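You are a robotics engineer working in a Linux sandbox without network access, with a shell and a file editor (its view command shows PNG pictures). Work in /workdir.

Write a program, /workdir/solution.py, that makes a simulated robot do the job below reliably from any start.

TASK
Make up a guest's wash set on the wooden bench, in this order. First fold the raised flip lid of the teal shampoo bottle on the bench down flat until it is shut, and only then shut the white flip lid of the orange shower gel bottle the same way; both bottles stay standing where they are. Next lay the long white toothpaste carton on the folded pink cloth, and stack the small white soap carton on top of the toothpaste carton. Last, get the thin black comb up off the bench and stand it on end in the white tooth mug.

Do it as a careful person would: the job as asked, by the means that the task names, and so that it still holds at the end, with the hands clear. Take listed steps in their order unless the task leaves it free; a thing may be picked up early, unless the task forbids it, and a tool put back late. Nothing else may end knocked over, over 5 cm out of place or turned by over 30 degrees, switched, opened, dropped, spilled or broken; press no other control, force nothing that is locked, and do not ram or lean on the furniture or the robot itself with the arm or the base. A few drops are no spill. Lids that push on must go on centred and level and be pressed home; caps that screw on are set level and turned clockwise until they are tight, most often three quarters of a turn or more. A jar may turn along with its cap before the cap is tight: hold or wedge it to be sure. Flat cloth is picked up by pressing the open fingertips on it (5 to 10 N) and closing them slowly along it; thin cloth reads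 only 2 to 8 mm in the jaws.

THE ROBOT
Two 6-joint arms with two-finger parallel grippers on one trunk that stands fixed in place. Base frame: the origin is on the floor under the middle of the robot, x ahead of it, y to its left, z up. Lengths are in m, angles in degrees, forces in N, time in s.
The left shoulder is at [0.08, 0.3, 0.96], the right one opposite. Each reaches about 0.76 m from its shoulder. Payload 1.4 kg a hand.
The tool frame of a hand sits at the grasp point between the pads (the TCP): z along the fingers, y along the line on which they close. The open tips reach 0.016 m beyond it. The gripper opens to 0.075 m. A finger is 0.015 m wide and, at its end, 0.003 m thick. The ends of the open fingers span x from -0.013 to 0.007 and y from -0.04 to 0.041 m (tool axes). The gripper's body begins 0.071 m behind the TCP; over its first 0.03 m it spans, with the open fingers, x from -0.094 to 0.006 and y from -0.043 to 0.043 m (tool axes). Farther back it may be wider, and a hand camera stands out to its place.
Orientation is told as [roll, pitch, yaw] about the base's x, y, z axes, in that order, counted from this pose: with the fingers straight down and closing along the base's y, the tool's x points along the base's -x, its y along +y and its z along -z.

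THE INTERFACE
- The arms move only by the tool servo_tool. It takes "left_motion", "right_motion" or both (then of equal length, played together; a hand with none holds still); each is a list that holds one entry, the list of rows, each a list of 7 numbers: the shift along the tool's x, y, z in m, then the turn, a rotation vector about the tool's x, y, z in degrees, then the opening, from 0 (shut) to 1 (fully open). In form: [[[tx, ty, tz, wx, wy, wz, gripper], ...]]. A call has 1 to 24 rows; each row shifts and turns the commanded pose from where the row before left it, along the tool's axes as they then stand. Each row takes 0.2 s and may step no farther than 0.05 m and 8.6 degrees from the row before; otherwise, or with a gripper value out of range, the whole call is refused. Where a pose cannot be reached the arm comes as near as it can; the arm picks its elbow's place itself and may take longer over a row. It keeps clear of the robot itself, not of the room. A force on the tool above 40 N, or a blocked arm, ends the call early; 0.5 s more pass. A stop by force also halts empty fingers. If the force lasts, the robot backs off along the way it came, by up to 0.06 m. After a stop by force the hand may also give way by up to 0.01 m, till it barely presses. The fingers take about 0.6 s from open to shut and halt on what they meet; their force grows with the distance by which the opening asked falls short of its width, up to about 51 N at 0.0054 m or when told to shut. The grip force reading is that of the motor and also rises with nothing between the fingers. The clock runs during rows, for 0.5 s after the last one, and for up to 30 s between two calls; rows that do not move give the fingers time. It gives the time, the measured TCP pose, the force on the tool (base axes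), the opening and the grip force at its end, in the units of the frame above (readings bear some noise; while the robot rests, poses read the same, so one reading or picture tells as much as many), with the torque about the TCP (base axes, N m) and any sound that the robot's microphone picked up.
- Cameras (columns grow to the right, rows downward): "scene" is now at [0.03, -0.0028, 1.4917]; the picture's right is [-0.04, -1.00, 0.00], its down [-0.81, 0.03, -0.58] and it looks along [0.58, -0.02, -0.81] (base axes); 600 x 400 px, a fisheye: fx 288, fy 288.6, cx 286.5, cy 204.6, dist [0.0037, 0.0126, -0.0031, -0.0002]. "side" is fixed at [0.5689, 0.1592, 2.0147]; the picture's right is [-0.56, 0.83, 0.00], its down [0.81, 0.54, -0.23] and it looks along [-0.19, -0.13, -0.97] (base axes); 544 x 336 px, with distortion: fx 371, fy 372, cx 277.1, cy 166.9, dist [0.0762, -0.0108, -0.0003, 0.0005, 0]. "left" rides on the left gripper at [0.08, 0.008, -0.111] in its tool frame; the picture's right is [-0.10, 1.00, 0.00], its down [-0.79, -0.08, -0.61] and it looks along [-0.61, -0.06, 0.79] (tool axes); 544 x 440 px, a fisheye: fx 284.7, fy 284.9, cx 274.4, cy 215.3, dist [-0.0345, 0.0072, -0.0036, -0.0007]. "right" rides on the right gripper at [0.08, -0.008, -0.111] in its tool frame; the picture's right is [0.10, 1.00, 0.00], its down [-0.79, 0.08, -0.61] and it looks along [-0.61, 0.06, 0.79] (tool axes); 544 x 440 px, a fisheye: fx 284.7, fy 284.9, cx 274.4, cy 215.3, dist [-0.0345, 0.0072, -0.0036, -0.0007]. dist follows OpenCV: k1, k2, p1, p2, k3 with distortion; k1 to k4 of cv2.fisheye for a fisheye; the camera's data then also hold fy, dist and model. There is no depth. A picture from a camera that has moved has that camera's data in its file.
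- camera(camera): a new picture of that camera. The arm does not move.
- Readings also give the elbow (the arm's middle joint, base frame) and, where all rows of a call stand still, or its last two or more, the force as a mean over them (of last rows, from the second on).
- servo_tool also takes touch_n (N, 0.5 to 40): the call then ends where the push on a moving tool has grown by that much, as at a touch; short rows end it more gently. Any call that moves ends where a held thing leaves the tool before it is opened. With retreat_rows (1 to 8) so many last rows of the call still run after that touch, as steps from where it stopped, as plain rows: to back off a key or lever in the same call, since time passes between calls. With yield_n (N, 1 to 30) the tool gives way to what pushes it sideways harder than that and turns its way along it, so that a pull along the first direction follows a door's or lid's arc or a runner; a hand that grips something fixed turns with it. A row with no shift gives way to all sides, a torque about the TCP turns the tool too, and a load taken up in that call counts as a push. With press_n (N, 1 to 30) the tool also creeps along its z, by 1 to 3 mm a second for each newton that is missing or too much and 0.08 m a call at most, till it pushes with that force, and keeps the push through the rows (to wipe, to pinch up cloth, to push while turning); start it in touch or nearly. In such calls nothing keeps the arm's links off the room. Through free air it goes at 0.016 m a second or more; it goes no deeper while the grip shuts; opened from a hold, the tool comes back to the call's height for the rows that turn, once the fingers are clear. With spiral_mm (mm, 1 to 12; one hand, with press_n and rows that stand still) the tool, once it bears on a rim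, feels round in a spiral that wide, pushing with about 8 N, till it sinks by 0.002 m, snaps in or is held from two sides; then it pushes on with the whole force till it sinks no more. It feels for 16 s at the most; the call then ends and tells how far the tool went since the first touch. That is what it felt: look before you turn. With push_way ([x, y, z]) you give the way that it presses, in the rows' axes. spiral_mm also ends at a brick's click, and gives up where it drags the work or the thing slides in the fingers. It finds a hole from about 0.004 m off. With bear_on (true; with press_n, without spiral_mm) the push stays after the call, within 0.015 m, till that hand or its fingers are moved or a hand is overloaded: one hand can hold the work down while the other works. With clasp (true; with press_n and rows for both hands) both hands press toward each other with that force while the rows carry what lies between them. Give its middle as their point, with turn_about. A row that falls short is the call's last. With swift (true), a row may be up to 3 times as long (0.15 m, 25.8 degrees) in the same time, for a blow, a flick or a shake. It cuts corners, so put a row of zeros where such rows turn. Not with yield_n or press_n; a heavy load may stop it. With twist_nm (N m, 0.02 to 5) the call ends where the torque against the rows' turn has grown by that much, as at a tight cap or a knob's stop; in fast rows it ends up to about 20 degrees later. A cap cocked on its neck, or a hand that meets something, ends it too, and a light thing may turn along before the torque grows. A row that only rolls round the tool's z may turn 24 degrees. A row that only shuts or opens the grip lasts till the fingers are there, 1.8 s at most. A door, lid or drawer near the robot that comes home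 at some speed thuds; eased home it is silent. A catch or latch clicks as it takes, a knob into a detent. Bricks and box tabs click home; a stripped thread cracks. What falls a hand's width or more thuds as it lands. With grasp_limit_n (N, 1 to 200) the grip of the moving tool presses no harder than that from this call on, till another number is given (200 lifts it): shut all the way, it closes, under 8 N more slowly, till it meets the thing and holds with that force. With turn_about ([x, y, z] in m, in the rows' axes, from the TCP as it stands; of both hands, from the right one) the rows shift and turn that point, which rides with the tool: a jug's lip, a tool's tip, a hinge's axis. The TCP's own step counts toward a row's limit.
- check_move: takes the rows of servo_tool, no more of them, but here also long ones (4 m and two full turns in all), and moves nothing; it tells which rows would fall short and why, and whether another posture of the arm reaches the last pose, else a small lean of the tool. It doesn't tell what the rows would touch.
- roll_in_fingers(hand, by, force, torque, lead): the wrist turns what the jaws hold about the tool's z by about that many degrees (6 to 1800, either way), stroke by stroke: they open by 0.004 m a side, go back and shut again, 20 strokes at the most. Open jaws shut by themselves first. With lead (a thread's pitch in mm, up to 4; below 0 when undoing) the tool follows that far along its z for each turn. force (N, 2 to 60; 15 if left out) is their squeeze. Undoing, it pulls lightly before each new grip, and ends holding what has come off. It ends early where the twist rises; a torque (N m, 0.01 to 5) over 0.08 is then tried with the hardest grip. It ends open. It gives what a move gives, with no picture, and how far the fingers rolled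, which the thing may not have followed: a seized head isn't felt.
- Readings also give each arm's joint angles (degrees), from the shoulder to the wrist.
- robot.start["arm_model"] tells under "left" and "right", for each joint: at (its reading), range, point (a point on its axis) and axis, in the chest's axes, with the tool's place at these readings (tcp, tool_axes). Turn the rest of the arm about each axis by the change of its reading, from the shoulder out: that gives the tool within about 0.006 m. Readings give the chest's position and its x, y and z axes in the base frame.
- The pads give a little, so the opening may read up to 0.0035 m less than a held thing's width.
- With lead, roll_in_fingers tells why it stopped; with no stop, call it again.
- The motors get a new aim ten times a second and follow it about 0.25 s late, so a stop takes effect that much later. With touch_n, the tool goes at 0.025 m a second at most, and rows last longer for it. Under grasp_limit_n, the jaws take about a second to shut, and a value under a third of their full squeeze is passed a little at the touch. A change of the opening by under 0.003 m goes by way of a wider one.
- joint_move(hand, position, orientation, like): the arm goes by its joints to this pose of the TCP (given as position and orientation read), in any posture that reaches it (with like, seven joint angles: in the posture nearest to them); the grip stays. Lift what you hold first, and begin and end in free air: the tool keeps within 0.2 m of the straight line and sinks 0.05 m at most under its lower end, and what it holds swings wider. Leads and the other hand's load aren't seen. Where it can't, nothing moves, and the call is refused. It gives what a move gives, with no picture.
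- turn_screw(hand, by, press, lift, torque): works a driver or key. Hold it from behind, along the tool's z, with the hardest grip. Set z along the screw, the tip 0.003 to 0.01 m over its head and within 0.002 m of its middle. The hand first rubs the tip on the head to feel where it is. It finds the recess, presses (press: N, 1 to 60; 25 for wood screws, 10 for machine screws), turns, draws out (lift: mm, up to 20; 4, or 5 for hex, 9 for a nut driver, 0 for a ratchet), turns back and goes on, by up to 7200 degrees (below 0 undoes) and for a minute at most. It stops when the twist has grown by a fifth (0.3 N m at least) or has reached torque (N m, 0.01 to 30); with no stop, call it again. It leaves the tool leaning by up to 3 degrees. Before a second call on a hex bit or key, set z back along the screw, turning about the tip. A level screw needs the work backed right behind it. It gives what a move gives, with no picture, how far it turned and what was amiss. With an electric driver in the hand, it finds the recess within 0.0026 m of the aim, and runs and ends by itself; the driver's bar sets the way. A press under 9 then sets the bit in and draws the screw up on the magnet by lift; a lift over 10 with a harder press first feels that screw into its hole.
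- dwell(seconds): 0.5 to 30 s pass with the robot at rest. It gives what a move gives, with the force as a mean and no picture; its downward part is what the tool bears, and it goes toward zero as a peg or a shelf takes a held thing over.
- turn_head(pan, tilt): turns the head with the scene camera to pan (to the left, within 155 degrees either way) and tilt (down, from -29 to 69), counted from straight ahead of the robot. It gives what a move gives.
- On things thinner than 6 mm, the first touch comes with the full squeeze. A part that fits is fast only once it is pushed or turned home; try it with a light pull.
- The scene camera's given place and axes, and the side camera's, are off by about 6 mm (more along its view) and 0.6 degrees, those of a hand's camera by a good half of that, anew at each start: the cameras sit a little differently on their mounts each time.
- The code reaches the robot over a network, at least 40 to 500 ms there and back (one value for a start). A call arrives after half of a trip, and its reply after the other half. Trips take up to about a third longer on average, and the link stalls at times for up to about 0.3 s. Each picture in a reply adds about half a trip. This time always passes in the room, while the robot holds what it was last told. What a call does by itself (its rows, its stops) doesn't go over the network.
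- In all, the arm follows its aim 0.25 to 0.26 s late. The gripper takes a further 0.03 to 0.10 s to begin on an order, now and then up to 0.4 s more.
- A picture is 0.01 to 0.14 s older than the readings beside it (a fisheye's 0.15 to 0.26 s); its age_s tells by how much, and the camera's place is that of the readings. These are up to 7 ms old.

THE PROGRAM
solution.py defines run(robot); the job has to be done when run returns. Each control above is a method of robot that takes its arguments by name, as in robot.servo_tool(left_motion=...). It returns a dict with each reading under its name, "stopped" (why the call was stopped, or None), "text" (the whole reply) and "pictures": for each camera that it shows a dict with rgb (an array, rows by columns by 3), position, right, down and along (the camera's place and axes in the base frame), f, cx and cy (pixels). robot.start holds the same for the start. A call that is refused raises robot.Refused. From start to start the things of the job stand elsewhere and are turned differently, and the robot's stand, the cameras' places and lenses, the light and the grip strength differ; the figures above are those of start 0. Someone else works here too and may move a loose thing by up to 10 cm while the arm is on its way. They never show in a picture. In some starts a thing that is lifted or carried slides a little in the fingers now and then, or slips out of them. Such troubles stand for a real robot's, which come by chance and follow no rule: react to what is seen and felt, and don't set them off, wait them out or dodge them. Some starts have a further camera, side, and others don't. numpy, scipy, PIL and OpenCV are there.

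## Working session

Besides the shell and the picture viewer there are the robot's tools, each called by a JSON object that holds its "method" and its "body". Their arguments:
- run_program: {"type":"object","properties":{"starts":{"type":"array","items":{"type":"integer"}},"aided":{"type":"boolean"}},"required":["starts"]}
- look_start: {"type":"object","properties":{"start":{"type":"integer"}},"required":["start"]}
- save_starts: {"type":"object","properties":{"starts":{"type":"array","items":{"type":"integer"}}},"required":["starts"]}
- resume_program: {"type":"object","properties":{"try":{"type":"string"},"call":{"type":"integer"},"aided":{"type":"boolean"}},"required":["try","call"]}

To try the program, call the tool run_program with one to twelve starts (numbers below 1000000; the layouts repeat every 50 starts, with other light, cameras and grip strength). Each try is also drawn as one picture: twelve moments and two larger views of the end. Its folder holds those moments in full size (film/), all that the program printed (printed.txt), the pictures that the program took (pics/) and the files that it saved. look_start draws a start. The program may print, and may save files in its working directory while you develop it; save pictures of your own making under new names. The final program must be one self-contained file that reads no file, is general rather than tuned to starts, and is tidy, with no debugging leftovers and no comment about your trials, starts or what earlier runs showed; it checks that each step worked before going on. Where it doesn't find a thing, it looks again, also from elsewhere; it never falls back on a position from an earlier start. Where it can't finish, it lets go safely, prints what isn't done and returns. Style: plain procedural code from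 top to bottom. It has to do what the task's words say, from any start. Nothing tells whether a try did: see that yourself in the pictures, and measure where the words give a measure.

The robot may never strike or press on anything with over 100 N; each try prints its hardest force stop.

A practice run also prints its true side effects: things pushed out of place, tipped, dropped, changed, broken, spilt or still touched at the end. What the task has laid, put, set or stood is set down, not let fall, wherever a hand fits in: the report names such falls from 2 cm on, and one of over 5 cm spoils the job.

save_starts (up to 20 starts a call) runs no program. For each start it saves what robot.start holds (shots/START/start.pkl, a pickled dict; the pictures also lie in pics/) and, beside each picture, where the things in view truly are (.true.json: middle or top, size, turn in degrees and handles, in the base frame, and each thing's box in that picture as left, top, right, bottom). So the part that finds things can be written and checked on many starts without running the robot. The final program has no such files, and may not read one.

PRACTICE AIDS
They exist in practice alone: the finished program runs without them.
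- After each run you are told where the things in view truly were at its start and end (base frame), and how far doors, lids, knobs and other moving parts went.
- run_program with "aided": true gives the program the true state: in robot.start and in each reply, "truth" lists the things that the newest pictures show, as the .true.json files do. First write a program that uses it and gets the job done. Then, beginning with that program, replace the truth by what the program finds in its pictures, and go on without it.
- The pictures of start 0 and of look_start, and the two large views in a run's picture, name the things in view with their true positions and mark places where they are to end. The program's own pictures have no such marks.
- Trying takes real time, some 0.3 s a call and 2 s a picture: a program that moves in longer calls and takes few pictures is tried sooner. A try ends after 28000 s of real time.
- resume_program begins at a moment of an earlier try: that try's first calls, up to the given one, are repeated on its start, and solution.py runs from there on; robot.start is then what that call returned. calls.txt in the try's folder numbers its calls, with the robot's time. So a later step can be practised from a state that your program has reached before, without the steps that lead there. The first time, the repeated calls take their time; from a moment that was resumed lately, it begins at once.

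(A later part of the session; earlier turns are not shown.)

```bash
cd /workdir && cat src/d_plan.py
```

```text
# ---------------------------------------------------------------- choosing poses and paths

def clearance(hand, joints, gap, load=None, touch=()):
    """How far an arm, with a load (name, pose in the hand), keeps from everything.

    The load may come up against the bodies named in touch, and so may the fingers, save the mug."""
    frames, carried = links(hand, joints), load[0] if load else None
    parts = [(part, pose, "link") for _, part, pose in link_solids(hand, frames)[1:]]
    parts += [(part, pose, "finger") for _, part, pose in finger_solids(hand, frames[-1], gap)]
    parts += [(part, frames[-1] @ load[1], "load") for part in (SHAPES[carried] if load else [])]
    points = np.concatenate([placed(pose, part["skin"]) for part, pose, _ in parts], -2)
    radius = np.concatenate([np.full(len(part["skin"]), part["radius"]) for part, _, _ in parts])
    kinds = np.concatenate([np.full(len(part["skin"]), kind) for part, _, kind in parts])
    working = kinds != "link"
    clutter = clutter_at(points)
    room = np.maximum(points[..., Z] - BENCH_TOP - clutter, -placed(inverse(pose_of(BENCH)), points)[..., X] - 0.01)
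    room[working & (clutter == 0) & (BENCH in touch)] = 1.0
    other = HANDS[hand == "left"]
    obstacles = thing_solids((carried,)) + link_solids(other, links(other, true_joints(other)))
    for owner, part, pose in obstacles + [("trunk", part, shift()) for part in TRUNK]:
        near = length(points - placed(pose, part["middle"][None])) < part["size"] + 0.06 + radius
        if owner in touch:
            near &= kinds != "load" if owner == MUG else ~working
        room[near] = np.minimum(room[near], distance_to(part, pose, points[near]))
    return (room - radius).min(-1)


def distance_to(part, pose, points):
    return (placed(inverse(pose), points) @ part["planes"][:, :3].T + part["planes"][:, 3]).max(-1)


def strain(joints):
    """The cost of a posture near the joints' limits or with a nearly straight elbow."""
    room = joint_room(joints)
    cost = 2 * ramp(room, 14 * DEG, 4 * DEG) + 2 * ramp(joints[..., 2], 45 * DEG, 22 * DEG)
    return np.where(room > 0, cost + 20 * ramp(room, 4 * DEG, 0), np.inf)


def easiest(hand, routes, costs, gap, load=None, touch=(), least=0.004, ample=0.025):
    """Of some routes, each a row of tool poses, the one that costs least with its strain and tightness: (cost, index)."""
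    joints = joints_for(hand, routes)
    costs = costs + strain(joints).max(-1)
    best = (np.inf, None)
    for batch in np.array_split(np.argsort(costs), len(costs) // 12 + 1):
        batch = batch[costs[batch] < best[0] - 0.2]
        if not len(batch):
            break
        room = clearance(hand, joints[batch], gap, load, touch).min(-1)
        tightness = 4 * ramp(room, ample, least) ** 2 + 20 * ramp(room, least, least - 0.004)
        totals = np.where(room > least - 0.004, costs[batch] + tightness, np.inf)
        if totals.min() < best[0]:
            best = (totals.min(), batch[totals.argmin()])
    return best


def joint_line(hand, start, end, distance, angle):
    """Postures evenly spaced from after start up to end, no farther apart at the tool than a distance and an angle."""
    tools = links(hand, np.linspace(start, end, 9))[-1]
    shifts, turns = difference(tools[:-1], tools[1:])
    count = int(8 * max(length(shifts).max() / distance, length(turns).max() / angle)) + 1
    return np.linspace(start, end, count + 1)[1:]


def waypoints(hand, ends, seed):
    """Postures to go by between two others: their tool poses raised and drawn in, and mixtures of those."""
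    tools = links(hand, ends)[-1]
    inward = unit((SHOULDER[hand] - tools)[:, :3, 3] * [1, 1, 0])
    up, back = combinations((0.02, 0.04, 0.07, 0.11, 0.16, 0.24), (0.0, 0.04, 0.1, 0.16))[..., None, None]
    raised = joints_for(hand, shift(*np.moveaxis(back * inward + up * [0, 0, 1], -1, 0)) @ tools).reshape(-1, 6)
    random = np.random.default_rng(seed)
    mixed = raised[random.integers(len(raised), size=(150, 6)), np.arange(6)] + random.normal(0, 0.2, (150, 6))
    return np.clip(np.concatenate([raised, mixed]), LOWEST + 4 * DEG, HIGHEST - 4 * DEG)


def free_path(hand, goal, gap, load, room, seed=0):
    """Waypoints from where the arm is to a posture, keeping room from everything wherever the two ends allow.

    The legs of the shortest way are checked and priced one by one, till that way stays the shortest."""
    ends = np.array([true_joints(hand), goal])
    nodes = np.concatenate([ends, waypoints(hand, ends, seed)])
    clear = clearance(hand, nodes, gap, load)
    usable = (clear > min(room, clear[:2].min())) | (np.arange(len(nodes)) < 2)
    nodes, clear = nodes[usable], clear[usable]
    heights = links(hand, nodes)[-1][:, Z, 3]
    tolls = 0.1 + 3 * np.maximum(heights - heights[:2].max(), 0) + ramp(clear, room, 0)
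    costs, lacking = length(nodes[:, None] - nodes) + tolls, {}
    while len(lacking) < 500:
        before, way = dijkstra(costs, indices=0, return_predecessors=True)[1], [1]
        while way[0]:
            way.insert(0, before[way[0]])
        legs = list(zip(way, way[1:]))
        if all(leg in lacking for leg in legs):
            if max(lacking[leg] for leg in legs) < 0.003 * (seed + 1):
                return nodes[way[1:]]
            break
        a, b = next(leg for leg in legs if leg not in lacking)
        steps = joint_line(hand, nodes[a], nodes[b], 0.015, 5 * DEG)
        gone = 0.002 * np.arange(1, len(steps) + 1)
        wanted = np.minimum(room, np.minimum(clear[a] + gone, clear[b] + gone[-1] - gone) - 0.004)
        lacking[a, b] = max(0, (wanted - clearance(hand, steps, gap, load)).max())
        costs[a, b] += 400 * lacking[a, b]
        if lacking[a, b] > 0.004:
            costs[:, [node for node in (a, b) if node > 1]] += 0.05
        if load:
            carried = (links(hand, steps)[-1] @ load[1])[:, :3, 3]
            costs[a, b] += ramp(placed(inverse(pose_of(BENCH)), carried)[:, X], 0.02, -0.02).sum() / 8
    if seed == 3:
        raise RuntimeError("no clear path")
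    return free_path(hand, goal, gap, load, room, seed + 1)


def backed_off(poses, distance):
    """Tool poses drawn back along the fingers and upward."""
    return shift(*np.moveaxis(distance * unit([0, 0, 0.6] - poses[..., :3, Z]), -1, 0)) @ poses


def grips(name):
    """Ways to grip a thing across its width, in its own frame: (open hand, hand once it has squared the thing, cost).

    The hand may lean about the closing line, and come in skewed or rolled where it can't reach otherwise."""
    if name == COMB:
        side, back, lean, skew, roll = combinations((0, 180), (-0.076, -0.068, -0.06, -0.05, 0.05, 0.06, 0.068, 0.076),
                                                    (-38, -32, -25, -15, -5, 5, 15, 25, 35, 44), (-24, -12, 0, 12, 24), (0,))
        cost, tips = abs(abs(back) - 0.06) / 0.015 + ((lean * np.sign(back) - 22) / 20) ** 2, 0.0
    else:
        backs = (0, 0.015, 0.03, 0.045, 0.06, 0.075) if name == PASTE else (0, 0.01, 0.02, 0.03)
        side, back, lean, skew, roll = combinations((0, 180), backs, (-15, 0, 10, 20, 28, 35, 42, 48),
                                                    (-24, -12, 0, 12, 24), (-24, -16, -8, 0, 8, 16, 24))
        cost, tips = (back / SIZE[name][X] / 0.22) ** 2 + ((lean - 20) / 25) ** 2, 0.009

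    def hand_at(skewed, rolled):
        turned = turn(Z, (side + skewed) * DEG) @ turn(X, rolled * DEG) @ turn(Y, -lean * DEG) @ DOWN
        lowest = np.min([placed(pose, part["skin"])[..., Z].min(-1)
                         for _, part, pose in finger_solids("", turned, OPEN_GAP[name])], 0)
        return shift(-back * np.cos(side * DEG), 0, tips * (1 - abs(rolled) / 40) - lowest) @ turned

    opened, squared = hand_at(skew, roll), hand_at(0, 0)
    approach = np.stack([backed_off(opened, distance) for distance in (0, 0.01, 0.02, 0.03)], 1)
    spare = np.min([distance_to(SHAPES[name][0], shift(), placed(pose, part["skin"])).min((1, 2))
                    for _, part, pose in finger_solids("", approach, OPEN_GAP[name])], 0)
    fits = spare > 0.003
    return opened[fits], squared[fits], (cost + abs(skew) / 8 + abs(roll) / 4 + 3 * ramp(spare, 0.006, 0.003))[fits]


OPEN_GAP = {PASTE: FULL_GAP, SOAP: FULL_GAP, COMB: 0.058}
GRIPS = {name: grips(name) for name in OPEN_GAP}
NEAR = {PASTE: 0.04, SOAP: 0.04, COMB: 0.018}
LIFT = 0.03
RAKE = 0.035
SHUT_GAP = 0.01


def pick_routes(hand, name, grasps):
    """For each grasp: where to look from, where to look again, the grasp, and the lift."""
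    inward = unit((SHOULDER[hand] - grasps)[..., :3, 3] * [1, 1, 0])
    hover = shift(*np.moveaxis(0.015 * inward, -1, 0)) @ backed_off(grasps, 0.08)
    return np.stack([hover, backed_off(grasps, NEAR[name]), grasps, shift(z=LIFT) @ grasps], -3)


def rake_routes():
    """Ways to hook the shut fingertips behind the comb and draw it away from what stands near it: (routes, costs).

    A route, in the comb's frame, is where to look from, above the far edge, down behind it, drawn along, and lifted."""
    side, along, yaw, lean = combinations((-90, 90), (-0.02, -0.01, 0, 0.01, 0.02), (-30, -15, 0, 15, 30), (20, 30, 40, 48))
    hand = turn(Z, yaw * DEG) @ turn(Y, -lean * DEG) @ DOWN @ shift(x=-FINGERTIP[0, X], z=-FINGERTIP[0, Z])
    down = shift(SIZE[COMB][Y] / 2 + 0.009, along) @ hand
    poses = [backed_off(down, 0.08), shift(z=0.015) @ down, down, shift(x=-RAKE - 0.007) @ down,
             shift(x=-RAKE - 0.004, z=0.03) @ down]
    routes = turn(Z, side * DEG)[:, None] @ np.stack(poses, 1)
    ends = turn(Z, side * DEG) @ shift(x=-RAKE) @ turn(Z, -side * DEG)
    return routes, ends, abs(along) / 0.01 + abs(yaw) / 20 + abs(lean - 30) / 15


def plan_rake():
    """The hand, the route and the comb's pose after it, or None if no rake keeps the comb on the bench."""
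    routes, ends, costs = rake_routes()
    pose = pose_of(COMB)
    on_bench = placed(inverse(pose_of(BENCH)) @ pose @ ends, np.zeros((1, 3)))[:, 0, X] > 0.022
    corners = placed(pose @ ends, SHAPES[COMB][0]["skin"])
    room = np.min([distance_to(part, there, corners).min(-1) for _, part, there in thing_solids((COMB,))], 0)
    costs = np.where(on_bench & (room > 0.01), costs, np.inf)
    (_, index), hand = min(((easiest(hand, pose @ routes, costs, SHUT_GAP, touch=(COMB, BENCH), least=-0.002, ample=0.012), hand)
                            for hand in HANDS), key=lambda plan: plan[0][0])
    return None if index is None else (hand, routes[index], ends[index])


def goals(hand, name):
    """Where a thing is to go: (its poses, their costs, what it will touch there)."""
    if name == COMB:
        yaw, end, lean = combinations(np.arange(0, 360, 10), (-1, 1), (-8, 0, 8))
        upright = turn(Z, yaw * DEG) @ turn(Y, (lean - 90) * DEG) @ shift(x=SIZE[COMB][X] / 2) @ turn(Z, (1 - end) * 90 * DEG)
        poses = shift(*pose_of(MUG)[:2, 3], BENCH_TOP + 0.007) @ upright
        poses = shift(*(-0.05 * poses[:, :3, X] * end[:, None] * [1, 1, 0]).T) @ poses
        return np.concatenate([poses, poses @ turn(X, np.pi)]), np.tile(abs(lean) / 5, 2), (MUG, BENCH)
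    base = pose_of(CLOTH if name == PASTE else PASTE)
    middle = placed(base, np.array([[0, 0, SIZE[CLOTH if name == PASTE else PASTE][Z]]]))[0]
    inward = unit((SHOULDER[hand][:3, 3] - middle) * [1, 1, 0])
    yaw, nearer = combinations(np.arange(0, 360, 10) * DEG, (0, 0.01, 0.02, 0.03))
    if name == PASTE:
        off_line = np.sin(heading(base) + yaw - np.arctan2(inward[Y], inward[X]))
        too_far = np.clip(length(SHOULDER[hand][:2, 3] - middle[:2]) - 0.675, 0, 0.02)
        costs, touch = 0.4 * abs(np.cos(2 * yaw)) + 2 * off_line ** 2 + ((nearer - too_far) / 0.012) ** 2, (CLOTH,)
    else:
        inward = base[:3, X] * np.sign(base[:3, X] @ inward)
        costs, touch = 3 * abs(np.sin(yaw)) + (nearer / 0.012) ** 2, (PASTE,)
    return shift(*(middle + nearer[:, None] * inward).T) @ turn(Z, heading(base) + yaw), costs, touch


def spare_places(name, near):
    """Bare places on the bench near a point, where a thing can be put down: (poses, costs, what it will touch)."""
    marks = np.arange(-0.18, 0.19, 0.03)
    x, y, yaw = combinations(near[X] + marks, near[Y] + marks, np.arange(0, 360, 20) * DEG)
    poses = shift(x, y, BENCH_TOP) @ turn(Z, yaw)
    on_bench = placed(inverse(pose_of(BENCH)) @ poses, box(*SIZE[name]))[..., X].min(-1) > 0.015
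    keep = on_bench & (abs(y) < 0.55)
    return poses[keep], np.hypot(x - near[X], y - near[Y])[keep] / 0.06, (BENCH,)


def place_routes(name, poses, in_hand):
    """For each pose of the thing: the tool above it, half way down, there, and drawn back."""
    there = poses @ inverse(in_hand)
    standing = abs(poses[..., Z, X]) > 0.5
    up = np.where(standing[..., None], 0.118 * poses[..., :3, X] * np.sign(poses[..., Z, X])[..., None], [0, 0, LIFT])
    away = np.where(standing[..., None, None], there @ shift(z=-0.07), backed_off(there, 0.07))
    return np.stack([shift(*np.moveaxis(share * up, -1, 0)) @ there for share in (1, 0.5, 0)] + [away], -3)


def plan_place(hand, name, in_hand, places):
    poses, costs, touch = places
    routes = place_routes(name, poses, in_hand)
    return easiest(hand, routes, costs, OPEN_GAP[name] if name == COMB else FULL_GAP, (name, in_hand), touch, least=0.008)


def onward_costs(hand, name):
    """For each grip, what it costs to bring the thing to its goal with it."""
    squared, which = np.unique(GRIPS[name][1].round(6), axis=0, return_inverse=True)
    places = goals(hand, name)
    return np.array([plan_place(hand, name, inverse(grip), places)[0] for grip in squared])[which.ravel()]


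def plan_pick(hand, name, pose, onward):
    """The best grip on a thing at a pose: (cost, index of the grip)."""
    opened, _, costs = GRIPS[name]
    actual, belief["pose"][name] = belief["pose"][name], pose
    touch = (name, BENCH) if surface_under(pose[:3, 3]) == BENCH_TOP else (name, BENCH, CLOTH)
    routes = pick_routes(hand, name, pose @ opened)
    routes = np.concatenate([routes, routes[:, :2].mean(1, keepdims=True)], 1)
    best = easiest(hand, routes, costs + onward, OPEN_GAP[name], touch=touch, ample=0.018)
    belief["pose"][name] = actual
    return best


def plan_viewpoint(hand, point, bearing, twist=0.0, room=0.035):
    """A tool pose from which the hand's camera sees a point clear of the fingers, looking about along a bearing."""
    aside = (-28, 28) if held_by(hand) else (0,)
    way, down, distance, roll, pan = combinations(np.arange(-90, 91, 15), (25, 35, 45, 55, 65), (0.22, 0.27, 0.32, 0.38),
                                                  (-40, -20, 0, 20, 40), aside)
    facing = shift(*point) @ turn(Z, bearing + way * DEG) @ turn(Y, (90 + down) * DEG) @ turn(Z, (90 + roll) * DEG)
    eyes = facing @ shift(z=-distance) @ turn(Y, pan * DEG) @ turn(X, -12 * DEG)
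    standing = [item for item in thing_solids() if length(item[2][:2, 3] - point[:2]) > 0.05]
    costs = abs(way) / 30 + abs(down - 45) / 20 + abs(distance - 0.28) / 0.08 + abs(roll - twist) / 30
    costs += 10 * covered(point, eyes[:, :3, 3], standing, 0.02)
    routes, name = (eyes @ inverse(belief["pose"][hand]))[:, None], held_by(hand)
    index = easiest(hand, routes, costs, FULL_GAP, name and (name, belief["pose"][name]), least=room, ample=room + 0.02)[1]
    return None if index is None else routes[index, 0]
```

```bash
cd /workdir && cat src/e_move.py
```

```text
# ---------------------------------------------------------------- moving and looking

FRICTION = np.array([0.15, 0.4, 0.45, 0.35, 0.42, 0.38]) * DEG
PAD = np.array([[0.0, 0.0, 0.016]])


def send(robot, hand, rows, **options):
    reply = robot.servo_tool(**{hand + "_motion": [rows]}, **options)
    note_joints(hand, read_pose(reply, hand))
    arms[hand]["gap"] = reply[hand + "_finger_gap"]
    if reply["stopped"]:
        arms[hand].update(aim=arms[hand]["joints"], way=np.zeros(6))
        raise RuntimeError(reply["stopped"])
    return reply


def grips_width_of(hand, name):
    return abs(arms[hand]["gap"] - SIZE[name][Y]) < 0.007


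def follow(robot, hand, path, pressing=False):
    """Go through true postures. The aims lead by the joints' friction and by the droop seen after the last free move."""
    arm = arms[hand]
    wanted = path - joint_error(hand, path)
    stops = [arm["aim"]]
    for before, posture in zip(np.vstack([arm["joints"], wanted]), wanted):
        arm["way"] = np.where(abs(posture - before) > 0.08 * DEG, np.sign(posture - before), arm["way"])
        stops.append(posture + arm["droop"] + FRICTION * arm["way"])
    stops = np.array(stops)
    pace = 0.7 if held_by(hand) else 1.0
    aims = [stops[:1]] + [joint_line(hand, a, b, 0.04 * pace, 7 * DEG * pace) for a, b in zip(stops, stops[1:])]
    tools = links(hand, np.concatenate(aims + [stops[-1:]]))[-1]
    shifts, turns = difference(tools[:-1], tools[1:])
    rows = np.c_[shifts, turns / DEG, np.full(len(shifts), arm["opening"])].tolist()
    heard = [send(robot, hand, rows[i:i + 24]).get("heard") for i in range(0, len(rows), 24)]
    arm["aim"] = stops[-1]
    if not pressing:
        arm["droop"] = arm["aim"] - arm["joints"] - FRICTION * arm["way"]
        if abs(arm["droop"]).max() > 6 * DEG:
            arm.update(aim=arm["joints"], droop=np.zeros(6), way=np.zeros(6))
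            raise RuntimeError("the arm fell short")
    if held_by(hand) and not grips_width_of(hand, held_by(hand)):
        raise RuntimeError("lost the " + held_by(hand))
    return heard


def glide(robot, hand, goal, pressing=False):
    """Move the tool along a straight line."""
    start = tool(hand)
    offset, rotation = difference(start, goal)
    count = int(max(length(offset) / 0.015, length(rotation) / (4 * DEG))) + 1
    shares = np.arange(1, count + 1)[:, None] / count
    steps = shift(*(shares * offset).T)
    steps[:, :3, :3] = Rotation.from_rotvec(shares * rotation).as_matrix()
    path = joints_for(hand, start @ steps)
    if joint_room(path[-1]) < 0:
        raise RuntimeError("out of reach")
    return follow(robot, hand, path, pressing)


def off_by(hand, goal, point=PAD):
    return (placed(tool(hand), point) - placed(goal, point))[0]


def settle(robot, hand, goal, point=PAD):
    """Glide to a pose and take out what is left, as it shows at a point of the tool."""
    for _ in range(3):
        if length(off_by(hand, goal, point)) > 0.002 or length(difference(tool(hand), goal)[1]) > 0.8 * DEG:
            glide(robot, hand, goal)


def travel(robot, hand, goal, room=0.02):
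    """Go to a posture by a clear path."""
    name = held_by(hand)
    gap = max(arms[hand]["gap"], arms[hand]["opening"] * FULL_GAP)
    if abs(goal - true_joints(hand)).max() > 1.5 * DEG:
        follow(robot, hand, free_path(hand, goal, gap, name and (name, belief["pose"][name]), room))


def set_fingers(robot, hand, gap, force=30):
    arms[hand]["opening"] = gap / FULL_GAP
    send(robot, hand, [[0, 0, 0, 0, 0, 0, gap / FULL_GAP]] * 2, grasp_limit_n=force)


def bear_down(robot, hand, goal, depths):
    """Aim ever deeper under a pose, till the tool stays behind because it bears on something."""
    for depth in depths:
        glide(robot, hand, shift(z=-depth) @ goal, pressing=True)
        if off_by(hand, goal)[Z] + depth > 0.004:
            return True
    return False


def look(robot, camera, target=None):
    view = view_of(camera, robot.camera(camera=camera)["pictures"][camera])
    if BENCH not in belief["pose"]:
        find_bench(view)
    view["seen"] = take_in(view, target)
    return view


def bearing_of(hand, point):
    return np.arctan2(*(point - SHOULDER[hand][:3, 3])[1::-1])


def look_at(robot, hand, point, aside=0.0, twist=0.0, room=0.035, target=None):
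    """Bring a hand's camera to see a point. Gives the view, or None if there is no such place."""
    goal = plan_viewpoint(hand, point, bearing_of(hand, point) + aside * DEG, twist, room)
    if goal is None:
        return None
    travel(robot, hand, joints_for(hand, goal), room)
    return look(robot, hand, target)


def park(robot, hand):
    travel(robot, hand, PARKED[hand])


def nearer_hand(point):
    return HANDS[int(point[Y] < 0.05)]


def find(robot, names):
    """See from above where things are; look from elsewhere for those of them that don't show."""
    wanted = set(names) - look(robot, "scene", names[0])["seen"]
    for name in wanted - belief["missing"]:
        point = pose_of(name)[:3, 3]
        view = look_at(robot, nearer_hand(point), point, target=name)
        park(robot, nearer_hand(point))
        wanted -= view["seen"] if view else set()
    for pan, tilt in ((25, 45), (-25, 55), (0, 50)) if wanted else ():
        robot.turn_head(pan=pan, tilt=tilt)
        wanted -= look(robot, "scene")["seen"]
    for y, aside in itertools.product((0.35, -0.3, 0.15, -0.1), (-30, 30)):
        if wanted:
            point = np.array([pose_of(BENCH)[X, 3] + 0.14, y, BENCH_TOP])
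            view = look_at(robot, nearer_hand(point), point, aside)
            park(robot, nearer_hand(point))
            wanted -= view["seen"] if view else set()
    if wanted:
        raise RuntimeError("can't find the " + " or the ".join(sorted(wanted)))


def survey(robot):
    """Clear the head's view, find the things, and learn each arm's errors from a few looks at them."""
    robot.turn_head(pan=0, tilt=50)
    for hand in HANDS:
        glide(robot, hand, shift(z=0.1) @ tool(hand))
        follow(robot, hand, PARKED[hand][None])
    views = []

    def keep(view):
        if view and view["seen"]:
            views.append((view, pose_of(view["camera"]), robot_solids(view["camera"])))
            map_clutter(views)

    keep(look(robot, "scene"))
    for hand, names in (("left", (SOAP, CLOTH, PASTE)), ("right", (SHAMPOO, COMB, MUG))):
        for name, aside, twist, room in zip(names, (0, 25, -25), (0, -35, 35), (0.06, 0.045, 0.035)):
            if name not in belief["missing"]:
                keep(look_at(robot, hand, pose_of(name)[:3, 3] + [0, 0, 0.03], aside, twist, room))
        park(robot, hand)
```

```bash
cd /workdir && cat src/f_task.py; cat dev/hooks.py
```

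```text
# ---------------------------------------------------------------- the lids

LID_PUSHER = shift(z=0.016)
# Where the fingertips go, as (forward, up) from the hinge. They meet the lid rising and well below its rim:
# a level push at the rim jams the lid and tips the bottle.
LID_LOOK = (-0.06, 0.04)
LID_SWEEP = ((-0.036, 0.004), (-0.028, 0.012), (-0.02, 0.02), (-0.016, 0.025), (-0.011, 0.03), (-0.003, 0.032),
             (0.005, 0.032), (0.013, 0.031), (0.022, 0.026), (0.027, 0.02), (0.03, 0.014))
LID_CLEAR = (0.025, 0.04)


def lid_poses(name, turned, marks):
    forward, up = np.array(marks, float).T
    return pose_of(name) @ HINGES[name] @ shift(forward, 0, up) @ turned[..., None, :, :] @ inverse(LID_PUSHER)


def plan_lid(name):
    """The hand and its orientation, in the bottle's frame, for folding a lid down."""
    yaw, lean = combinations(np.arange(-40, 41, 10), (50, 55, 60, 65, 70, 75))
    turned = turn(Z, yaw * DEG) @ turn(Y, -lean * DEG) @ DOWN
    routes = lid_poses(name, turned, (LID_LOOK, LID_SWEEP[0], LID_SWEEP[-1], LID_CLEAR))
    (_, index), hand = min(((easiest(hand, routes, abs(yaw) / 15 + abs(lean - 65) / 10, SHUT_GAP, touch=(name,)), hand)
                            for hand in HANDS), key=lambda plan: plan[0][0])
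    if index is None:
        raise RuntimeError("can't reach the lid")
    return hand, turned[index]


def lid_looks_shut(view, name):
    """Whether a picture fits better with the lid down than raised; the belief takes the better one."""
    before, trials = copy.deepcopy(belief), []
    for angle in (LID_OPEN, 0.0):
        belief.update(copy.deepcopy(before))
        belief["lid"][name] = angle
        matched, expected = fit(view)[name]
        trials.append((matched - 0.5 * expected, copy.deepcopy(belief)))
    belief.update(max(trials, key=lambda trial: trial[0])[1])
    return trials[1][0] > max(trials[0][0], 0)


def shut_lid(robot, name):
    find(robot, (name,))
    hand, turned = plan_lid(name)
    set_fingers(robot, hand, SHUT_GAP)
    travel(robot, hand, joints_for(hand, lid_poses(name, turned, [LID_LOOK])[0]))
    if name not in look(robot, hand, name)["seen"]:
        raise RuntimeError("the bottle isn't where it was")
    settle(robot, hand, lid_poses(name, turned, LID_SWEEP[:1])[0])
    if name not in look(robot, hand, name)["seen"]:
        raise RuntimeError("the bottle isn't where it was")
    sweep = lid_poses(name, turned, LID_SWEEP)
    settle(robot, hand, sweep[0])
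    clicked, pressed = "click" in follow(robot, hand, joints_for(hand, sweep[1:]), pressing=True), False
    for depth in np.arange(0.004, 0.04, 0.004):
        if not clicked and not pressed:
            clicked = "click" in glide(robot, hand, shift(z=-depth) @ sweep[-1], pressing=True)
            pressed = off_by(hand, sweep[-1])[Z] + depth > 0.02
    for pose in lid_poses(name, turned, (LID_CLEAR, LID_LOOK)):
        glide(robot, hand, pose)
    blur(name, 0.001, 0.2 * DEG)
    shut = lid_looks_shut(view_of(hand, robot.camera(camera=hand)["pictures"][hand]), name)
    park(robot, hand)
    return shut and (clicked or pressed)


# ---------------------------------------------------------------- picking up and setting down

def best_pick(name, pose, onward):
    """The best way for either hand to pick a thing up from a pose: (cost, grip, hand)."""
    return min(((*plan_pick(hand, name, pose, onward[hand]), hand) for hand in HANDS), key=lambda plan: plan[0])


def plan_stopover(hand, name, grip, onward):
    """A place to put a gripped thing down, from where a new grip brings it to its goal: (cost, pose)."""
    in_hand, simple = inverse(GRIPS[name][1][grip]), GRIPS[name][2] < 2
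    poses, costs, touch = spare_places(name, pose_of(name)[:3, 3])
    reachable = np.isfinite(strain(joints_for(hand, place_routes(name, poses, in_hand))).max(-1))
    poses, costs = poses[reachable], costs[reachable]
    hovers = backed_off(poses[:, None] @ GRIPS[name][0][simple], 0.05)
    costs = costs + np.min([(strain(joints_for(taker, hovers)) + (GRIPS[name][2] + onward[taker])[simple]).min(-1)
                            for taker in HANDS], 0)
    best = (np.inf, None)
    for _ in range(25):
        cost, index = plan_place(hand, name, in_hand, (poses, costs, touch))
        if index is None or cost > best[0] - 1:
            break
        best = min(best, (cost + best_pick(name, poses[index], onward)[0] / 2, poses[index]), key=lambda plan: plan[0])
        costs[index] = np.inf
    return best


def plan_transfer(name):
    """How to move a thing: (cost, hand, grip, pose of a handier place to bring it to first or None)."""
    onward = {hand: onward_costs(hand, name) for hand in HANDS}
    cost, grip, hand = best_pick(name, pose_of(name), onward)
    plans = [(cost, hand, grip, None)]
    if cost > 9:
        cost, grip, hand = best_pick(name, pose_of(name), dict.fromkeys(HANDS, 0.0))
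        if grip is not None:
            extra, stopover = plan_stopover(hand, name, grip, onward)
            plans.append((cost + extra + 4, hand, grip, stopover))
    return min(plans, key=lambda plan: plan[0])


def moved_since(name, pose):
    corners = box(*SIZE[name])
    return length(placed(pose_of(name), corners) - placed(pose, corners)).max()


def pick_up(robot, name):
    """Come near a thing, looking again on the way, grip it and lift it. Gives the hand and the place planned for it."""
    hand = None
    for _ in range(4):
        planned, last_hand = pose_of(name).copy(), hand
        cost, hand, grip, stopover = plan_transfer(name)
        if np.isinf(cost):
            raise RuntimeError("can't reach the " + name)
        if last_hand not in (None, hand):
            park(robot, last_hand)
        opened, squared = GRIPS[name][0][grip], GRIPS[name][1][grip]
        set_fingers(robot, hand, OPEN_GAP[name])
        travel(robot, hand, joints_for(hand, pick_routes(hand, name, planned @ opened)[0]))
        if name not in look(robot, hand, name)["seen"]:
            raise RuntimeError("the " + name + " isn't where it was")
        if moved_since(name, planned) > 0.012:
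            continue
        settle(robot, hand, pick_routes(hand, name, pose_of(name) @ opened)[1])
        if name in look(robot, hand, name)["seen"] and moved_since(name, planned) < 0.016:
            break
        glide(robot, hand, backed_off(tool(hand), 0.04))
    else:
        raise RuntimeError("the " + name + " can't be made out from near")
    _, near, grasp, _ = pick_routes(hand, name, pose_of(name) @ opened)
    settle(robot, hand, near)
    if name == COMB:
        glide(robot, hand, backed_off(grasp, 0.008))
        bear_down(robot, hand, grasp, (0.007, 0.011, 0.015))
    else:
        glide(robot, hand, backed_off(grasp, 0.018), pressing=True)
        glide(robot, hand, grasp, pressing=True)
        if length(off_by(hand, grasp)) > 0.012:
            raise RuntimeError("the fingers came down on something")
    set_fingers(robot, hand, 0.0)
    belief["handled"].add(name)
    if not grips_width_of(hand, name):
        raise RuntimeError("missed the " + name)
    put(name, inverse(squared), IN_FINGERS, hand)
    glide(robot, hand, shift(z=LIFT) @ grasp)
    settle(robot, hand, shift(z=LIFT) @ grasp)
    look(robot, hand)
    return hand, stopover


def set_down(robot, hand, name, places):
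    """Carry the held thing to the best of the places that a function gives, lower it till it rests, and let go."""
    for _ in range(4):
        index = plan_place(hand, name, belief["pose"][name], places())[1]
        if index is None:
            raise RuntimeError("can't set the " + name + " down as it is held")
        planned = place_routes(name, places()[0][index], belief["pose"][name])[0]
        travel(robot, hand, joints_for(hand, planned))
        look(robot, "scene")
        look(robot, hand)
        if belief["missing"] & set(places()[2]):
            raise RuntimeError("the place for the " + name + " isn't where it was")
        goal = places()[0][index]
        above, half_way, there, away = route = place_routes(name, goal, belief["pose"][name])
        offset, rotation = difference(planned, above)
        if length(offset) < 0.012 and length(rotation) < 5 * DEG and joint_room(joints_for(hand, route)).min() > DEG:
            break
    else:
        raise RuntimeError("the " + name + " won't keep still")
    corners = placed(goal, box(*SIZE[name]))
    foot = placed(inverse(there), corners[np.argsort(corners[:, Z])[:8]].mean(0)[None])
    settle(robot, hand, above, foot)
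    if name == COMB:
        for share in (0.25, 0.45, 0.7):
            step = shift(*(share * (there - above)[:3, 3])) @ above
            glide(robot, hand, step, pressing=True)
            if off_by(hand, step)[Z] > 0.012:
                glide(robot, hand, above)
                raise RuntimeError("the comb caught on the mug")
    else:
        settle(robot, hand, half_way, foot)
    if not bear_down(robot, hand, there, (0.0, 0.005, 0.01, 0.015, 0.02, 0.025)):
        raise RuntimeError("nothing bears the " + name)
    let_go(robot, hand, name)
    glide(robot, hand, tool(hand) @ inverse(there) @ away)


def let_go(robot, hand, name):
    put(name, pose_of(name), SET_DOWN)
    set_fingers(robot, hand, FULL_GAP)


def lose(name):
    """Take a thing to have fallen flat, about under where it was."""
    pose = pose_of(name)
    put(name, shift(*pose[:2, 3], surface_under(pose[:3, 3])) @ turn(Z, heading(pose)), DISTURBED)
    belief["missing"].add(name)


def transfer(robot, name, onto):
    """Bring a thing to its goal, by way of a new grip where needed. Gives the hand that set it down there."""
    for _ in range(3):
        hand, stopover = belief["holder"].get(name), None
        if not hand:
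            find(robot, (name, onto))
            hand, stopover = pick_up(robot, name)
        if stopover is None:
            set_down(robot, hand, name, lambda: goals(hand, name))
            return hand
        poses, _, touch = spare_places(name, stopover[:3, 3])
        offsets, turns = difference(stopover, poses)
        places = (np.r_[stopover[None], poses], np.r_[0, 1 + length(offsets) / 0.02 + length(turns) / 0.2], touch)
        set_down(robot, hand, name, lambda: places)
        look(robot, hand, name)
        park(robot, hand)
    raise RuntimeError("found no grip that brings the " + name + " to its place")


def rests_on(name, base):
    """Whether a thing lies level on another, well inside its edges."""
    pose = pose_of(name)
    height = placed(inverse(pose_of(base)), pose[None, :3, 3])[0, Z]
    return lies_over(base, pose[:3, 3], -0.2 * SIZE[base][Y]) and abs(height - SIZE[base][Z]) < 0.014 and pose[Z, Z] > 0.98


def lay_carton(robot, name):
    base = CLOTH if name == PASTE else PASTE
    hand = transfer(robot, name, base)
    look(robot, hand, name)
    park(robot, hand)
    find(robot, (name, CLOTH))
    return rests_on(PASTE, CLOTH) and rests_on(name, base)


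def comb_in_mug(view):
    """Whether a dark strip rises out of the mug's mouth in one of the ways that the comb can lean there."""
    eye, rim = pose_of(view["camera"]), placed(pose_of(MUG), np.array([[0, 0, SIZE[MUG][Z]]]))[0]
    way, lean = combinations(np.arange(0, 360, 4), np.arange(0, 25, 2)) * DEG
    axes = pose_of(MUG) @ turn(Z, way) @ shift(x=-0.045 * lean, z=0.009) @ turn(Y, lean)
    points = placed(axes, block([0], [0], np.linspace(0.04, 0.16, 25)))
    rays = points - eye[:3, 3]
    in_mouth = length(eye[:3, 3] + rays * (rim[Z] - eye[Z, 3]) / rays[..., Z:] - rim) < 0.031
    pixels, clear = project(view, eye, points)
    clear &= in_mouth | (points[..., Z] > rim[Z])
    clear &= ~covered(eye[:3, 3], points, thing_solids((MUG, COMB)) + robot_solids(view["camera"]), 0.004)
    width = int(0.06 * view["lens"]["f"] / length(rim - eye[:3, 3]))
    darker = cv2.morphologyEx(view["maps"]["light"], cv2.MORPH_BLACKHAT, np.ones((width, width)))
    darkness = np.minimum(sample(np.minimum(darker, 0.2 - view["maps"]["light"]), pixels), 0.7)
    inside, outside = ((darkness * part).sum(1) / np.maximum(part.sum(1), 3) for part in (clear & in_mouth, clear & ~in_mouth))
    return np.minimum(inside, outside).max()


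def rake_comb(robot, hand, route, end):
    """Draw the comb along the bench with the shut fingertips."""
    planned = pose_of(COMB).copy()
    set_fingers(robot, hand, SHUT_GAP)
    travel(robot, hand, joints_for(hand, planned @ route[0]))
    for pose in (backed_off(route[1], 0.02), route[1]):
        if COMB not in look(robot, hand, COMB)["seen"] or moved_since(COMB, planned) > 0.016:
            raise RuntimeError("the comb isn't where it was")
        settle(robot, hand, pose_of(COMB) @ pose)
    _, _, down, drawn, lifted = pose_of(COMB) @ route
    bear_down(robot, hand, down, (0.005, 0.009, 0.013))
    glide(robot, hand, shift(z=-0.007) @ drawn, pressing=True)
    put(COMB, pose_of(COMB) @ end, JUST_FOUND)
    glide(robot, hand, lifted)
    park(robot, hand)


def stand_comb(robot, name):
    for _ in range(0 if belief["holder"].get(COMB) else 2):
        find(robot, (COMB, MUG))
        rake = plan_transfer(COMB)[0] > 7 and plan_rake()
        if not rake:
            break
        rake_comb(robot, *rake)
    hand = transfer(robot, name, MUG)
    park(robot, hand)
    blur(COMB, 0.008, 10 * DEG)
    if comb_in_mug(look(robot, "scene", MUG)):
        return True
    for aside in (-20, 40):
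        view = look_at(robot, hand, pose_of(MUG)[:3, 3] + [0, 0, SIZE[MUG][Z]], aside, room=0.06)
        park(robot, hand)
        if view and comb_in_mug(view):
            return True
    lose(COMB)
    return False


# ---------------------------------------------------------------- the job

def clear_hands(robot):
    """After a trouble: put down what is held, open the hands and take them out of the way."""
    for hand in HANDS:
        name = held_by(hand)
        if name:
            set_fingers(robot, hand, 0.0)
        if name and arms[hand]["gap"] > 0.02:
            places = spare_places(name, pose_of(name)[:3, 3])
            set_down(robot, hand, name, lambda: places)
        elif name:
            lose(name)
        if abs(true_joints(hand) - PARKED[hand]).max() > 5 * DEG:
            if arms[hand]["opening"] == 0:
                set_fingers(robot, hand, FULL_GAP if name != COMB else OPEN_GAP[COMB])
            routes = np.stack([backed_off(tool(hand), 0.05), tool(hand) @ shift(z=-0.05), shift(z=0.03) @ tool(hand)])
            index = easiest(hand, routes[:, None], np.arange(3.0), arms[hand]["gap"], least=-0.01)[1]
            if index is not None:
                glide(robot, hand, routes[index])
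            park(robot, hand)


STEPS = (("shut the shampoo bottle's lid", shut_lid, SHAMPOO),
         ("shut the shower gel bottle's lid", shut_lid, GEL),
         ("lay the toothpaste carton on the cloth", lay_carton, PASTE),
         ("stack the soap carton on the toothpaste carton", lay_carton, SOAP),
         ("stand the comb in the mug", stand_comb, COMB))


def attempt(robot, action, *arguments):
    try:
        return action(robot, *arguments)
    except (RuntimeError, robot.Refused) as trouble:
        print("Trouble:", trouble)
        return False


def run(robot):
    begin(robot.start)
    attempt(robot, survey)
    for number, (_, action, name) in enumerate(STEPS):
        for _ in range(6):
            if attempt(robot, action, name):
                break
            attempt(robot, clear_hands)
        else:
            print("Not done:", "; ".join(text for text, _, _ in STEPS[number:]))
            return
    print("The wash set is made up.")


# ================= dev hooks
import pickle, time, traceback, sys
np.set_printoptions(suppress=True,precision=1,linewidth=220)
TRUE={SHAMPOO:'shampoo bottle',GEL:'shower gel bottle',CLOTH:'folded cleaning cloth',MUG:'tooth mug',PASTE:'toothpaste box',SOAP:'soap box',COMB:'comb'}
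SHORT={SHAMPOO:'teal',GEL:'oran',CLOTH:'clot',MUG:'mug',PASTE:'past',SOAP:'soap',COMB:'comb',BENCH:'bnch','left fingers':'fing','right fingers':'fing'}
DEV={'n':0,'truth':{},'depth':0,'tally':None,'clock':0,'f':None}
def log(*a):
    if DEV['f'] is None: DEV['f']=open('out.txt','w')
    DEV['f'].write('%3d '%DEV['n']+' '*DEV['depth']+' '.join(str(x) for x in a)+'\n'); DEV['f'].flush()
class Proxy:
    def __init__(s,r): s.r=r; s.start=r.start; s.Refused=r.Refused
    def __getattr__(s,k):
        f=getattr(s.r,k)
        def g(**kw):
            DEV['n']+=1; r=f(**kw); DEV['last']=r
            if k=='camera': DEV['truth']={t['name']:t for t in (r.get('truth') or [])}; DEV['pic']=r['pictures'][kw['camera']]
            if r.get('stopped') or r.get('heard'): log('!!',k,'stopped',r.get('stopped'),'heard',r.get('heard'))
            return r
        return g
def _err(n):
    T=DEV['truth']
    if n not in belief['pose'] or TRUE[n] not in T: return ''
    p=pose_of(n); t=T[TRUE[n]]; c=placed(p,np.array([[0,0,SIZE[n][2]/2]]))[0]; per=90 if n==CLOTH else 180
    e=(c-t['centre'])*1000
    return '[%.0f %.0f %.0f%s]'%(*e,'' if n==MUG or t.get('tilt',0)>20 else ' %.0fd'%((heading(p)/DEG-t.get('yaw',0)+(90 if n in LIDS else 0)+per/2)%per-per/2))
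def _overlay(view):
    im=(np.clip(view['rgb']/255,0,1)**.75*255).astype(np.uint8); eye=pose_of(view['camera'])
    try:
        o,c,p,n,_=outlines(view)
        for a in project(view,eye,p)[0]: cv2.circle(im,tuple(np.round(a).astype(int)),1,(0,255,0),-1)
    except Exception: pass
    cv2.putText(im,'%d %s'%(DEV['n'],view['camera']),(4,16),0,.55,(255,255,0),2)
    cv2.imwrite('ov_%03d.jpg'%DEV['n'],im[...,::-1],[1,88])
_fit=fit
def fit(view):
    t=_fit(view); DEV['tallies'].append(t); return t
DEV['tallies']=[]
_view_of=view_of
def view_of(camera,picture):
    pickle.dump((camera,belief,arms,cameras,terrain['height'],picture,DEV['truth']),open('st_%03d.pkl'%DEV['n'],'wb'))
    return _view_of(camera,picture)
_take_in=take_in
def take_in(view,target=None):
    DEV['tallies']=[]; t0=time.process_time(); seen=_take_in(view,target); k=len(DEV['tallies']); dt=time.process_time()-t0
    b=copy.deepcopy(belief); t=_fit(view); belief.update(b)
    log('look',view['camera'][0],'f%d'%k,' '.join('%s%s %d/%d%s'%('' if n in seen or n not in THINGS else '?',SHORT[n],*t[n],_err(n) if n in THINGS else '') for n in t if t[n][1] and n!=BENCH),('MISSING '+' '.join(SHORT[n] for n in belief['missing'])) if belief['missing'] else '')
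    _overlay(view); return seen
def _gdesc(n,g):
    o=GRIPS[n][0][g]; r=Rotation.from_matrix((o@DOWN)[:3,:3]).as_euler('ZXY',degrees=True)
    return 'x%.0f yaw%.0f roll%.0f lean%.0f'%(o[0,3]*1000,r[0],r[1],-r[2])
def _wrap(name,after=None,before=True):
    f=globals()[name]
    def g(*a,**k):
        if before: log('>',name,*[SHORT.get(x,x) for x in a if isinstance(x,str)]); DEV['depth']+=1
        try: r=f(*a,**k)
        finally:
            if before: DEV['depth']-=1
        if after: log('=',name,after(r,*a,**k))
        return r
    globals()[name]=g
for _n in ('survey','find','pick_up','set_down','rake_comb','clear_hands'):
    if _n in globals(): _wrap(_n)
_wrap('plan_transfer',lambda r,n:'%.1f %s %s %s'%(r[0],r[1],r[2] is not None and _gdesc(n,r[2]),r[3] is not None and r[3][:2,3]*100),False)
_wrap('plan_lid',lambda r,n:(r[0],Rotation.from_matrix((r[1]@DOWN)[:3,:3]).as_euler('ZXY',degrees=True)),False)
_wrap('lid_looks_shut',lambda r,v,n:(_overlay(v),r,[t[n] for t in DEV['tallies'][-2:]],DEV['truth'].get(TRUE[n]+' flip lid',{}).get('now'))[1:],False)
_wrap('comb_in_mug',lambda r,*a:r,False)
_wrap('rests_on',lambda r,n,b:(r,SHORT[n],placed(inverse(pose_of(b)),pose_of(n)[None,:3,3])[0]*1000),False)
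_wrap('set_fingers',lambda r,rb,h,g,*a:'%s %.3f -> %.4f'%(h[0],g,arms[h]['gap']),False)
_wrap('bear_down',lambda r,rb,h,g,d:(r,off_by(h,g)*1000),False)
_wrap('settle',lambda r,rb,h,g,p=PAD:(off_by(h,g,p)*1000,round(length(difference(tool(h),g)[1])/DEG,1)),False)
_wrap('free_path',lambda r,h,g,*a:(h[0],len(r),(g/DEG).round()),False)
def attempt(robot, action, *arguments):
    log('#',action.__name__,*arguments); t0=time.process_time()
    try:
        r=action(robot, *arguments); log('# ->',r,'cpu %.0f'%(time.process_time()-t0)); return r
    except (RuntimeError, robot.Refused) as trouble:
        tb=traceback.extract_tb(sys.exc_info()[2]); log('TROUBLE',trouble,[f.name for f in tb if f.name not in('g','attempt')])
        print("Trouble at",DEV['n'],trouble); return False
_run=run
def run(robot):
    try: _run(Proxy(robot))
    except Exception:
        log(traceback.format_exc()); raise
```

```bash
cd /workdir && cat lg.sh dev/ed.py dev/load.py dev/u1.py; ls; ls runs* | head -30; ./lg.sh 018 6 100 400 'teal|oran|fing|clot|past|soap' | cut -c1-200 | tail -70
```

```text
#!/bin/sh
# lg.sh run start from to [things-to-drop]
awk -v a=$3 -v b=$4 '$1+0>=a && $1+0<=b' /workdir/runs/$(printf %03d $1)_start$2/out.txt | grep -v "> find" | sed -E "s/ \??(${5:-fing}) [0-9]+\/[0-9]+(\[[^]]*\])?//g; s/np.float64//g; s/array//g; s/  +/ /g" | cut -c1-200
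class F:
    def __init__(s,n):
        import glob; s.p=glob.glob('/workdir/src/%s_*.py'%n)[0]; s.s=open(s.p).read()
    def rep(s,a,b):
        assert s.s.count(a)==1,(s.s.count(a),a); s.s=s.s.replace(a,b); open(s.p,'w').write(s.s)
    def fn(s,name,new):
        """replace a top-level function"""
        import re
        m=re.search(r'^def %s\(.*?(?=^\S|\Z)'%name,s.s[s.s.index('def %s('%name):].replace('\ndef ','\ndef ',1),re.S|re.M)
        i=s.s.index('def %s('%name); j=re.search(r'\n(?=[^\s)])',s.s[i:]); j=i+j.start()+1 if j else len(s.s)
        s.s=s.s[:i]+(new.strip('\n')+'\n\n\n' if new.strip() else '')+s.s[j:]
        if j>=len(s.s): s.s=s.s.rstrip('\n')+'\n'
        open(s.p,'w').write(s.s)
import glob
SRC=''.join(open(f).read() for f in sorted(glob.glob('/workdir/src/?_*.py')))
open('/workdir/dev/_all.py','w').write(SRC)
exec(compile(SRC,'/workdir/dev/_all.py','exec')); exec(open('/workdir/dev/dbg.py').read())
exec(open('/workdir/dev/load.py').read())
ims=[]; fit0=fit; last={}
for s in map(int,sys.argv[1:]):
    st=pickle.load(open(f'shots/{s}/start.pkl','rb')); T=start_truth(s); t0=time.process_time()
    begin(st); v=view_of('scene',st['pictures']['scene']); find_bench(v); seen=take_in(v); t1=time.process_time()-t0
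    b=copy.deepcopy(belief); t=fit(v); belief.update(b)
    print(s,'%.1fs'%t1,' '.join('%s %s'%(SHORT[n],'--' if err(n,T) is None else '%d/%d[%.0f %.0f]'%(*t[n],length(err(n,T)[:2]),err(n,T)[3])) for n in THINGS),'bench %.0f'%((pose_of(BENCH)[0,3]-T['shampoo bottle']['centre'][0]+.129)*1000))
    ims.append(overlay(v,1.4,True)[70:420])
sheet(ims[:6],2,'view/a.png')
dev
lg.sh
mk.sh
ov.py
pics
runs
shots
solution.py
src
src_bak1
src_bak2
start0
tab.py
tab2.py
view
003_start0
004_start0
005_start0
006_start0
007_start0
008_start0
009_start0
010_start0
011_start1
011_start12
011_start2
011_start24
011_start3
011_start4
011_start5
011_start9
012_start2
013_start2
014_start2
015_start1
016_start1
017_start12
017_start2
017_start24
017_start3
017_start5
017_start9
018_start1
018_start11
018_start15./lg.sh: line 3: printf: 018: invalid octal number
awk: fatal: cannot open file `/workdir/runs/001_start6/out.txt' for reading: No such file or directory
```

```bash
cd /workdir && export OPENBLAS_NUM_THREADS=1; ./lg.sh 18 6 0 30 'fing' | head -20;  ./lg.sh 18 6 100 400 'teal|oran|fing|clot|past|soap' | cut -c1-170 | tail -60; python dev/u1.py 6 4 27 29 31 36
```

```text
 0 # g
 0 > survey
 6 look s f19 teal 50/59 oran 58/62 clot 38/38[15 2 -0 1d] mug 22/22[122 256 -0] comb 31/31[11 -4 -0 -1d] past 35/37[14 3 0 1d] soap 29/29[10 -1 -0 -0d] 
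 6 = free_path ('l', 1, ([-22., 1., 86., 73., 0., -5.]))
 8 look l f1 teal 66/75[11 -4 1 -1d] ?oran 8/8[10 -3 0 1d] clot 40/42[14 1 -0 -1d] mug 20/20[120 255 0] comb 42/44[10 -1 -0 -1d] past 43/50[14 4 0 1d] soap 56/56[11 -1 0 -1d] 
 8 = free_path ('l', 1, ([ -6., 25., 63., 63., 7., -61.]))
 10 look l f1 clot 86/90[11 2 -0 0d] mug 24/24[119 255 0] past 29/29[9 2 -0 1d] soap 16/25[8 -2 0 -1d] 
 10 = free_path ('l', 1, ([ 5., 3., 89., 59., -7., 50.]))
 12 look l f1 teal 19/21 oran 32/38[8 -3 1 -0d] clot 36/36[8 1 -0 0d] comb 19/19[8 -3 -0 0d] past 68/75[6 0 0 1d] soap 17/19[7 -2 -0 -1d] 
 12 = free_path ('l', 1, ([70., 0., 85., 85., 0., 0.]))
 13 = free_path ('r', 1, ([ 17., -14., 109., 46., -1., 5.]))
 15 look r f1 teal 72/82[9 -3 1 -0d] oran 29/37[7 -2 1 1d] clot 29/30[8 2 -0 0d] ?mug 7/7[116 256 -0] comb 45/45[7 -2 -0 0d] past 24/30[6 1 0 1d] soap 34/37[6 -1 0 -1d] 
 15 = free_path ('r', 2, ([ 41., 2., 91., 58., 8., -49.]))
 17 look r f1 teal 60/61[9 -1 1 1d] oran 71/93[8 -1 0 2d] clot 15/15[8 3 -0 0d] mug 20/20[113 259 0] comb 44/46[9 -1 -0 0d] past 16/17[7 3 0 1d] soap 36/38[7 -0 -0 -0d] 
 17 = free_path ('r', 2, ([-70., 0., 85., 85., 0., 0.]))
 19 # -> None cpu 8
 19 # shut_lid shampoo bottle
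 20 look s f4 teal 47/59 oran 57/65 clot 38/38[8 3 -0 0d] mug 23/23[113 259 0] comb 31/31[9 -1 -0 0d] past 31/37[7 2 0 1d] soap 26/26[7 -0 -0 -0d] 
 20 = plan_lid ('right', ([ -0., 0., -70.]))
 21 = set_fingers r 0.010 -> 0.0100
135 # g
135 > clear_hands
136 = set_fingers l 0.000 -> 0.0390
136 > set_down left comb
136 TROUBLE can't set the comb down as it is held ['clear_hands', 'set_down']
136 # stand_comb comb
136 > set_down left comb
137 look s f1 mug 22/23[112 262 -1] ?comb 9/9[7 5 2] 
138 look l f1 ?comb 1/1[7 5 2] 
141 = settle (([-0.9, 0.6, -2.1]), (0.5))
143 TROUBLE the comb caught on the mug ['stand_comb', 'transfer', 'set_down']
143 # g
143 > clear_hands
144 = set_fingers l 0.000 -> 0.0390
144 > set_down left comb
144 TROUBLE can't set the comb down as it is held ['clear_hands', 'set_down']
144 # stand_comb comb
144 > set_down left comb
145 look s f1 mug 23/24[111 262 -1] ?comb 8/8[7 5 2] 
146 look l f1 ?comb 3/3[7 6 2] 
148 = settle (([-0.7, 0.1, 1.2]), (0.1))
150 TROUBLE the comb caught on the mug ['stand_comb', 'transfer', 'set_down']
150 # g
150 > clear_hands
151 = set_fingers l 0.000 -> 0.0390
151 > set_down left comb
151 TROUBLE can't set the comb down as it is held ['clear_hands', 'set_down']
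151 # stand_comb comb
151 > set_down left comb
152 look s f1 mug 23/24[111 262 -1] ?comb 9/9[8 5 2] 
153 look l f1 ?comb 2/2[7 5 2] 
154 = settle (([-0. , -0.2, -0.2]), (0.1))
156 TROUBLE the comb caught on the mug ['stand_comb', 'transfer', 'set_down']
156 # g
156 > clear_hands
157 = set_fingers l 0.000 -> 0.0390
157 > set_down left comb
157 TROUBLE can't set the comb down as it is held ['clear_hands', 'set_down']
157 # stand_comb comb
157 > set_down left comb
158 look s f2 mug 22/23[111 262 -1] comb 10/10[7 5 4] 
159 look l f1 ?comb 3/3[7 6 4] 
159 = settle (([1.3, 0.9, 0.1]), (0.4))
161 TROUBLE the comb caught on the mug ['stand_comb', 'transfer', 'set_down']
161 # g
161 > clear_hands
162 = set_fingers l 0.000 -> 0.0390
162 > set_down left comb
162 TROUBLE can't set the comb down as it is held ['clear_hands', 'set_down']
162 # stand_comb comb
162 > set_down left comb
163 look s f1 mug 21/22[111 262 -1] ?comb 8/8[7 5 4] 
164 look l f1 ?comb 4/4[7 6 4] 
164 = settle (([ 0.6, -0.1, 0.2]), (0.6))
166 TROUBLE the comb caught on the mug ['stand_comb', 'transfer', 'set_down']
166 # g
166 > clear_hands
167 = set_fingers l 0.000 -> 0.0390
167 > set_down left comb
167 TROUBLE can't set the comb down as it is held ['clear_hands', 'set_down']
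6 2.4s teal 53/63[15 1] oran 58/69[14 -0] clot 38/38[12 1] mug 21/21[21 0] comb 31/31[14 -0] past 14/16[392 67] soap 34/34[11 1] bench 11
4 2.4s teal 51/57[7 -1] oran 57/64[5 1] clot 36/38[8 1] mug -- comb -- past 30/32[8 -1] soap 36/36[5 0] bench 5
27 2.3s teal 51/61[10 1] oran 56/66[9 -0] clot 35/38[13 -1] mug 20/23[19 0] comb 29/33[10 0] past -- soap 30/36[9 -1] bench 11
29 2.2s teal 50/58[9 1] oran 59/66[8 1] clot 21/23[10 0] mug 23/28[9 0] comb 34/35[9 0] past -- soap 35/35[7 -1] bench 6
31 2.2s teal 57/61[14 2] oran 57/63[12 1] clot 31/31[18 -4] mug -- comb 37/37[15 -0] past -- soap 35/35[13 1] bench 12
36 2.4s teal 60/63[9 -1] oran 53/64[6 1] clot 36/38[3 3] mug 24/24[289 0] comb 33/35[8 0] past 14/14[399 14] soap 35/36[6 0] bench 1
```

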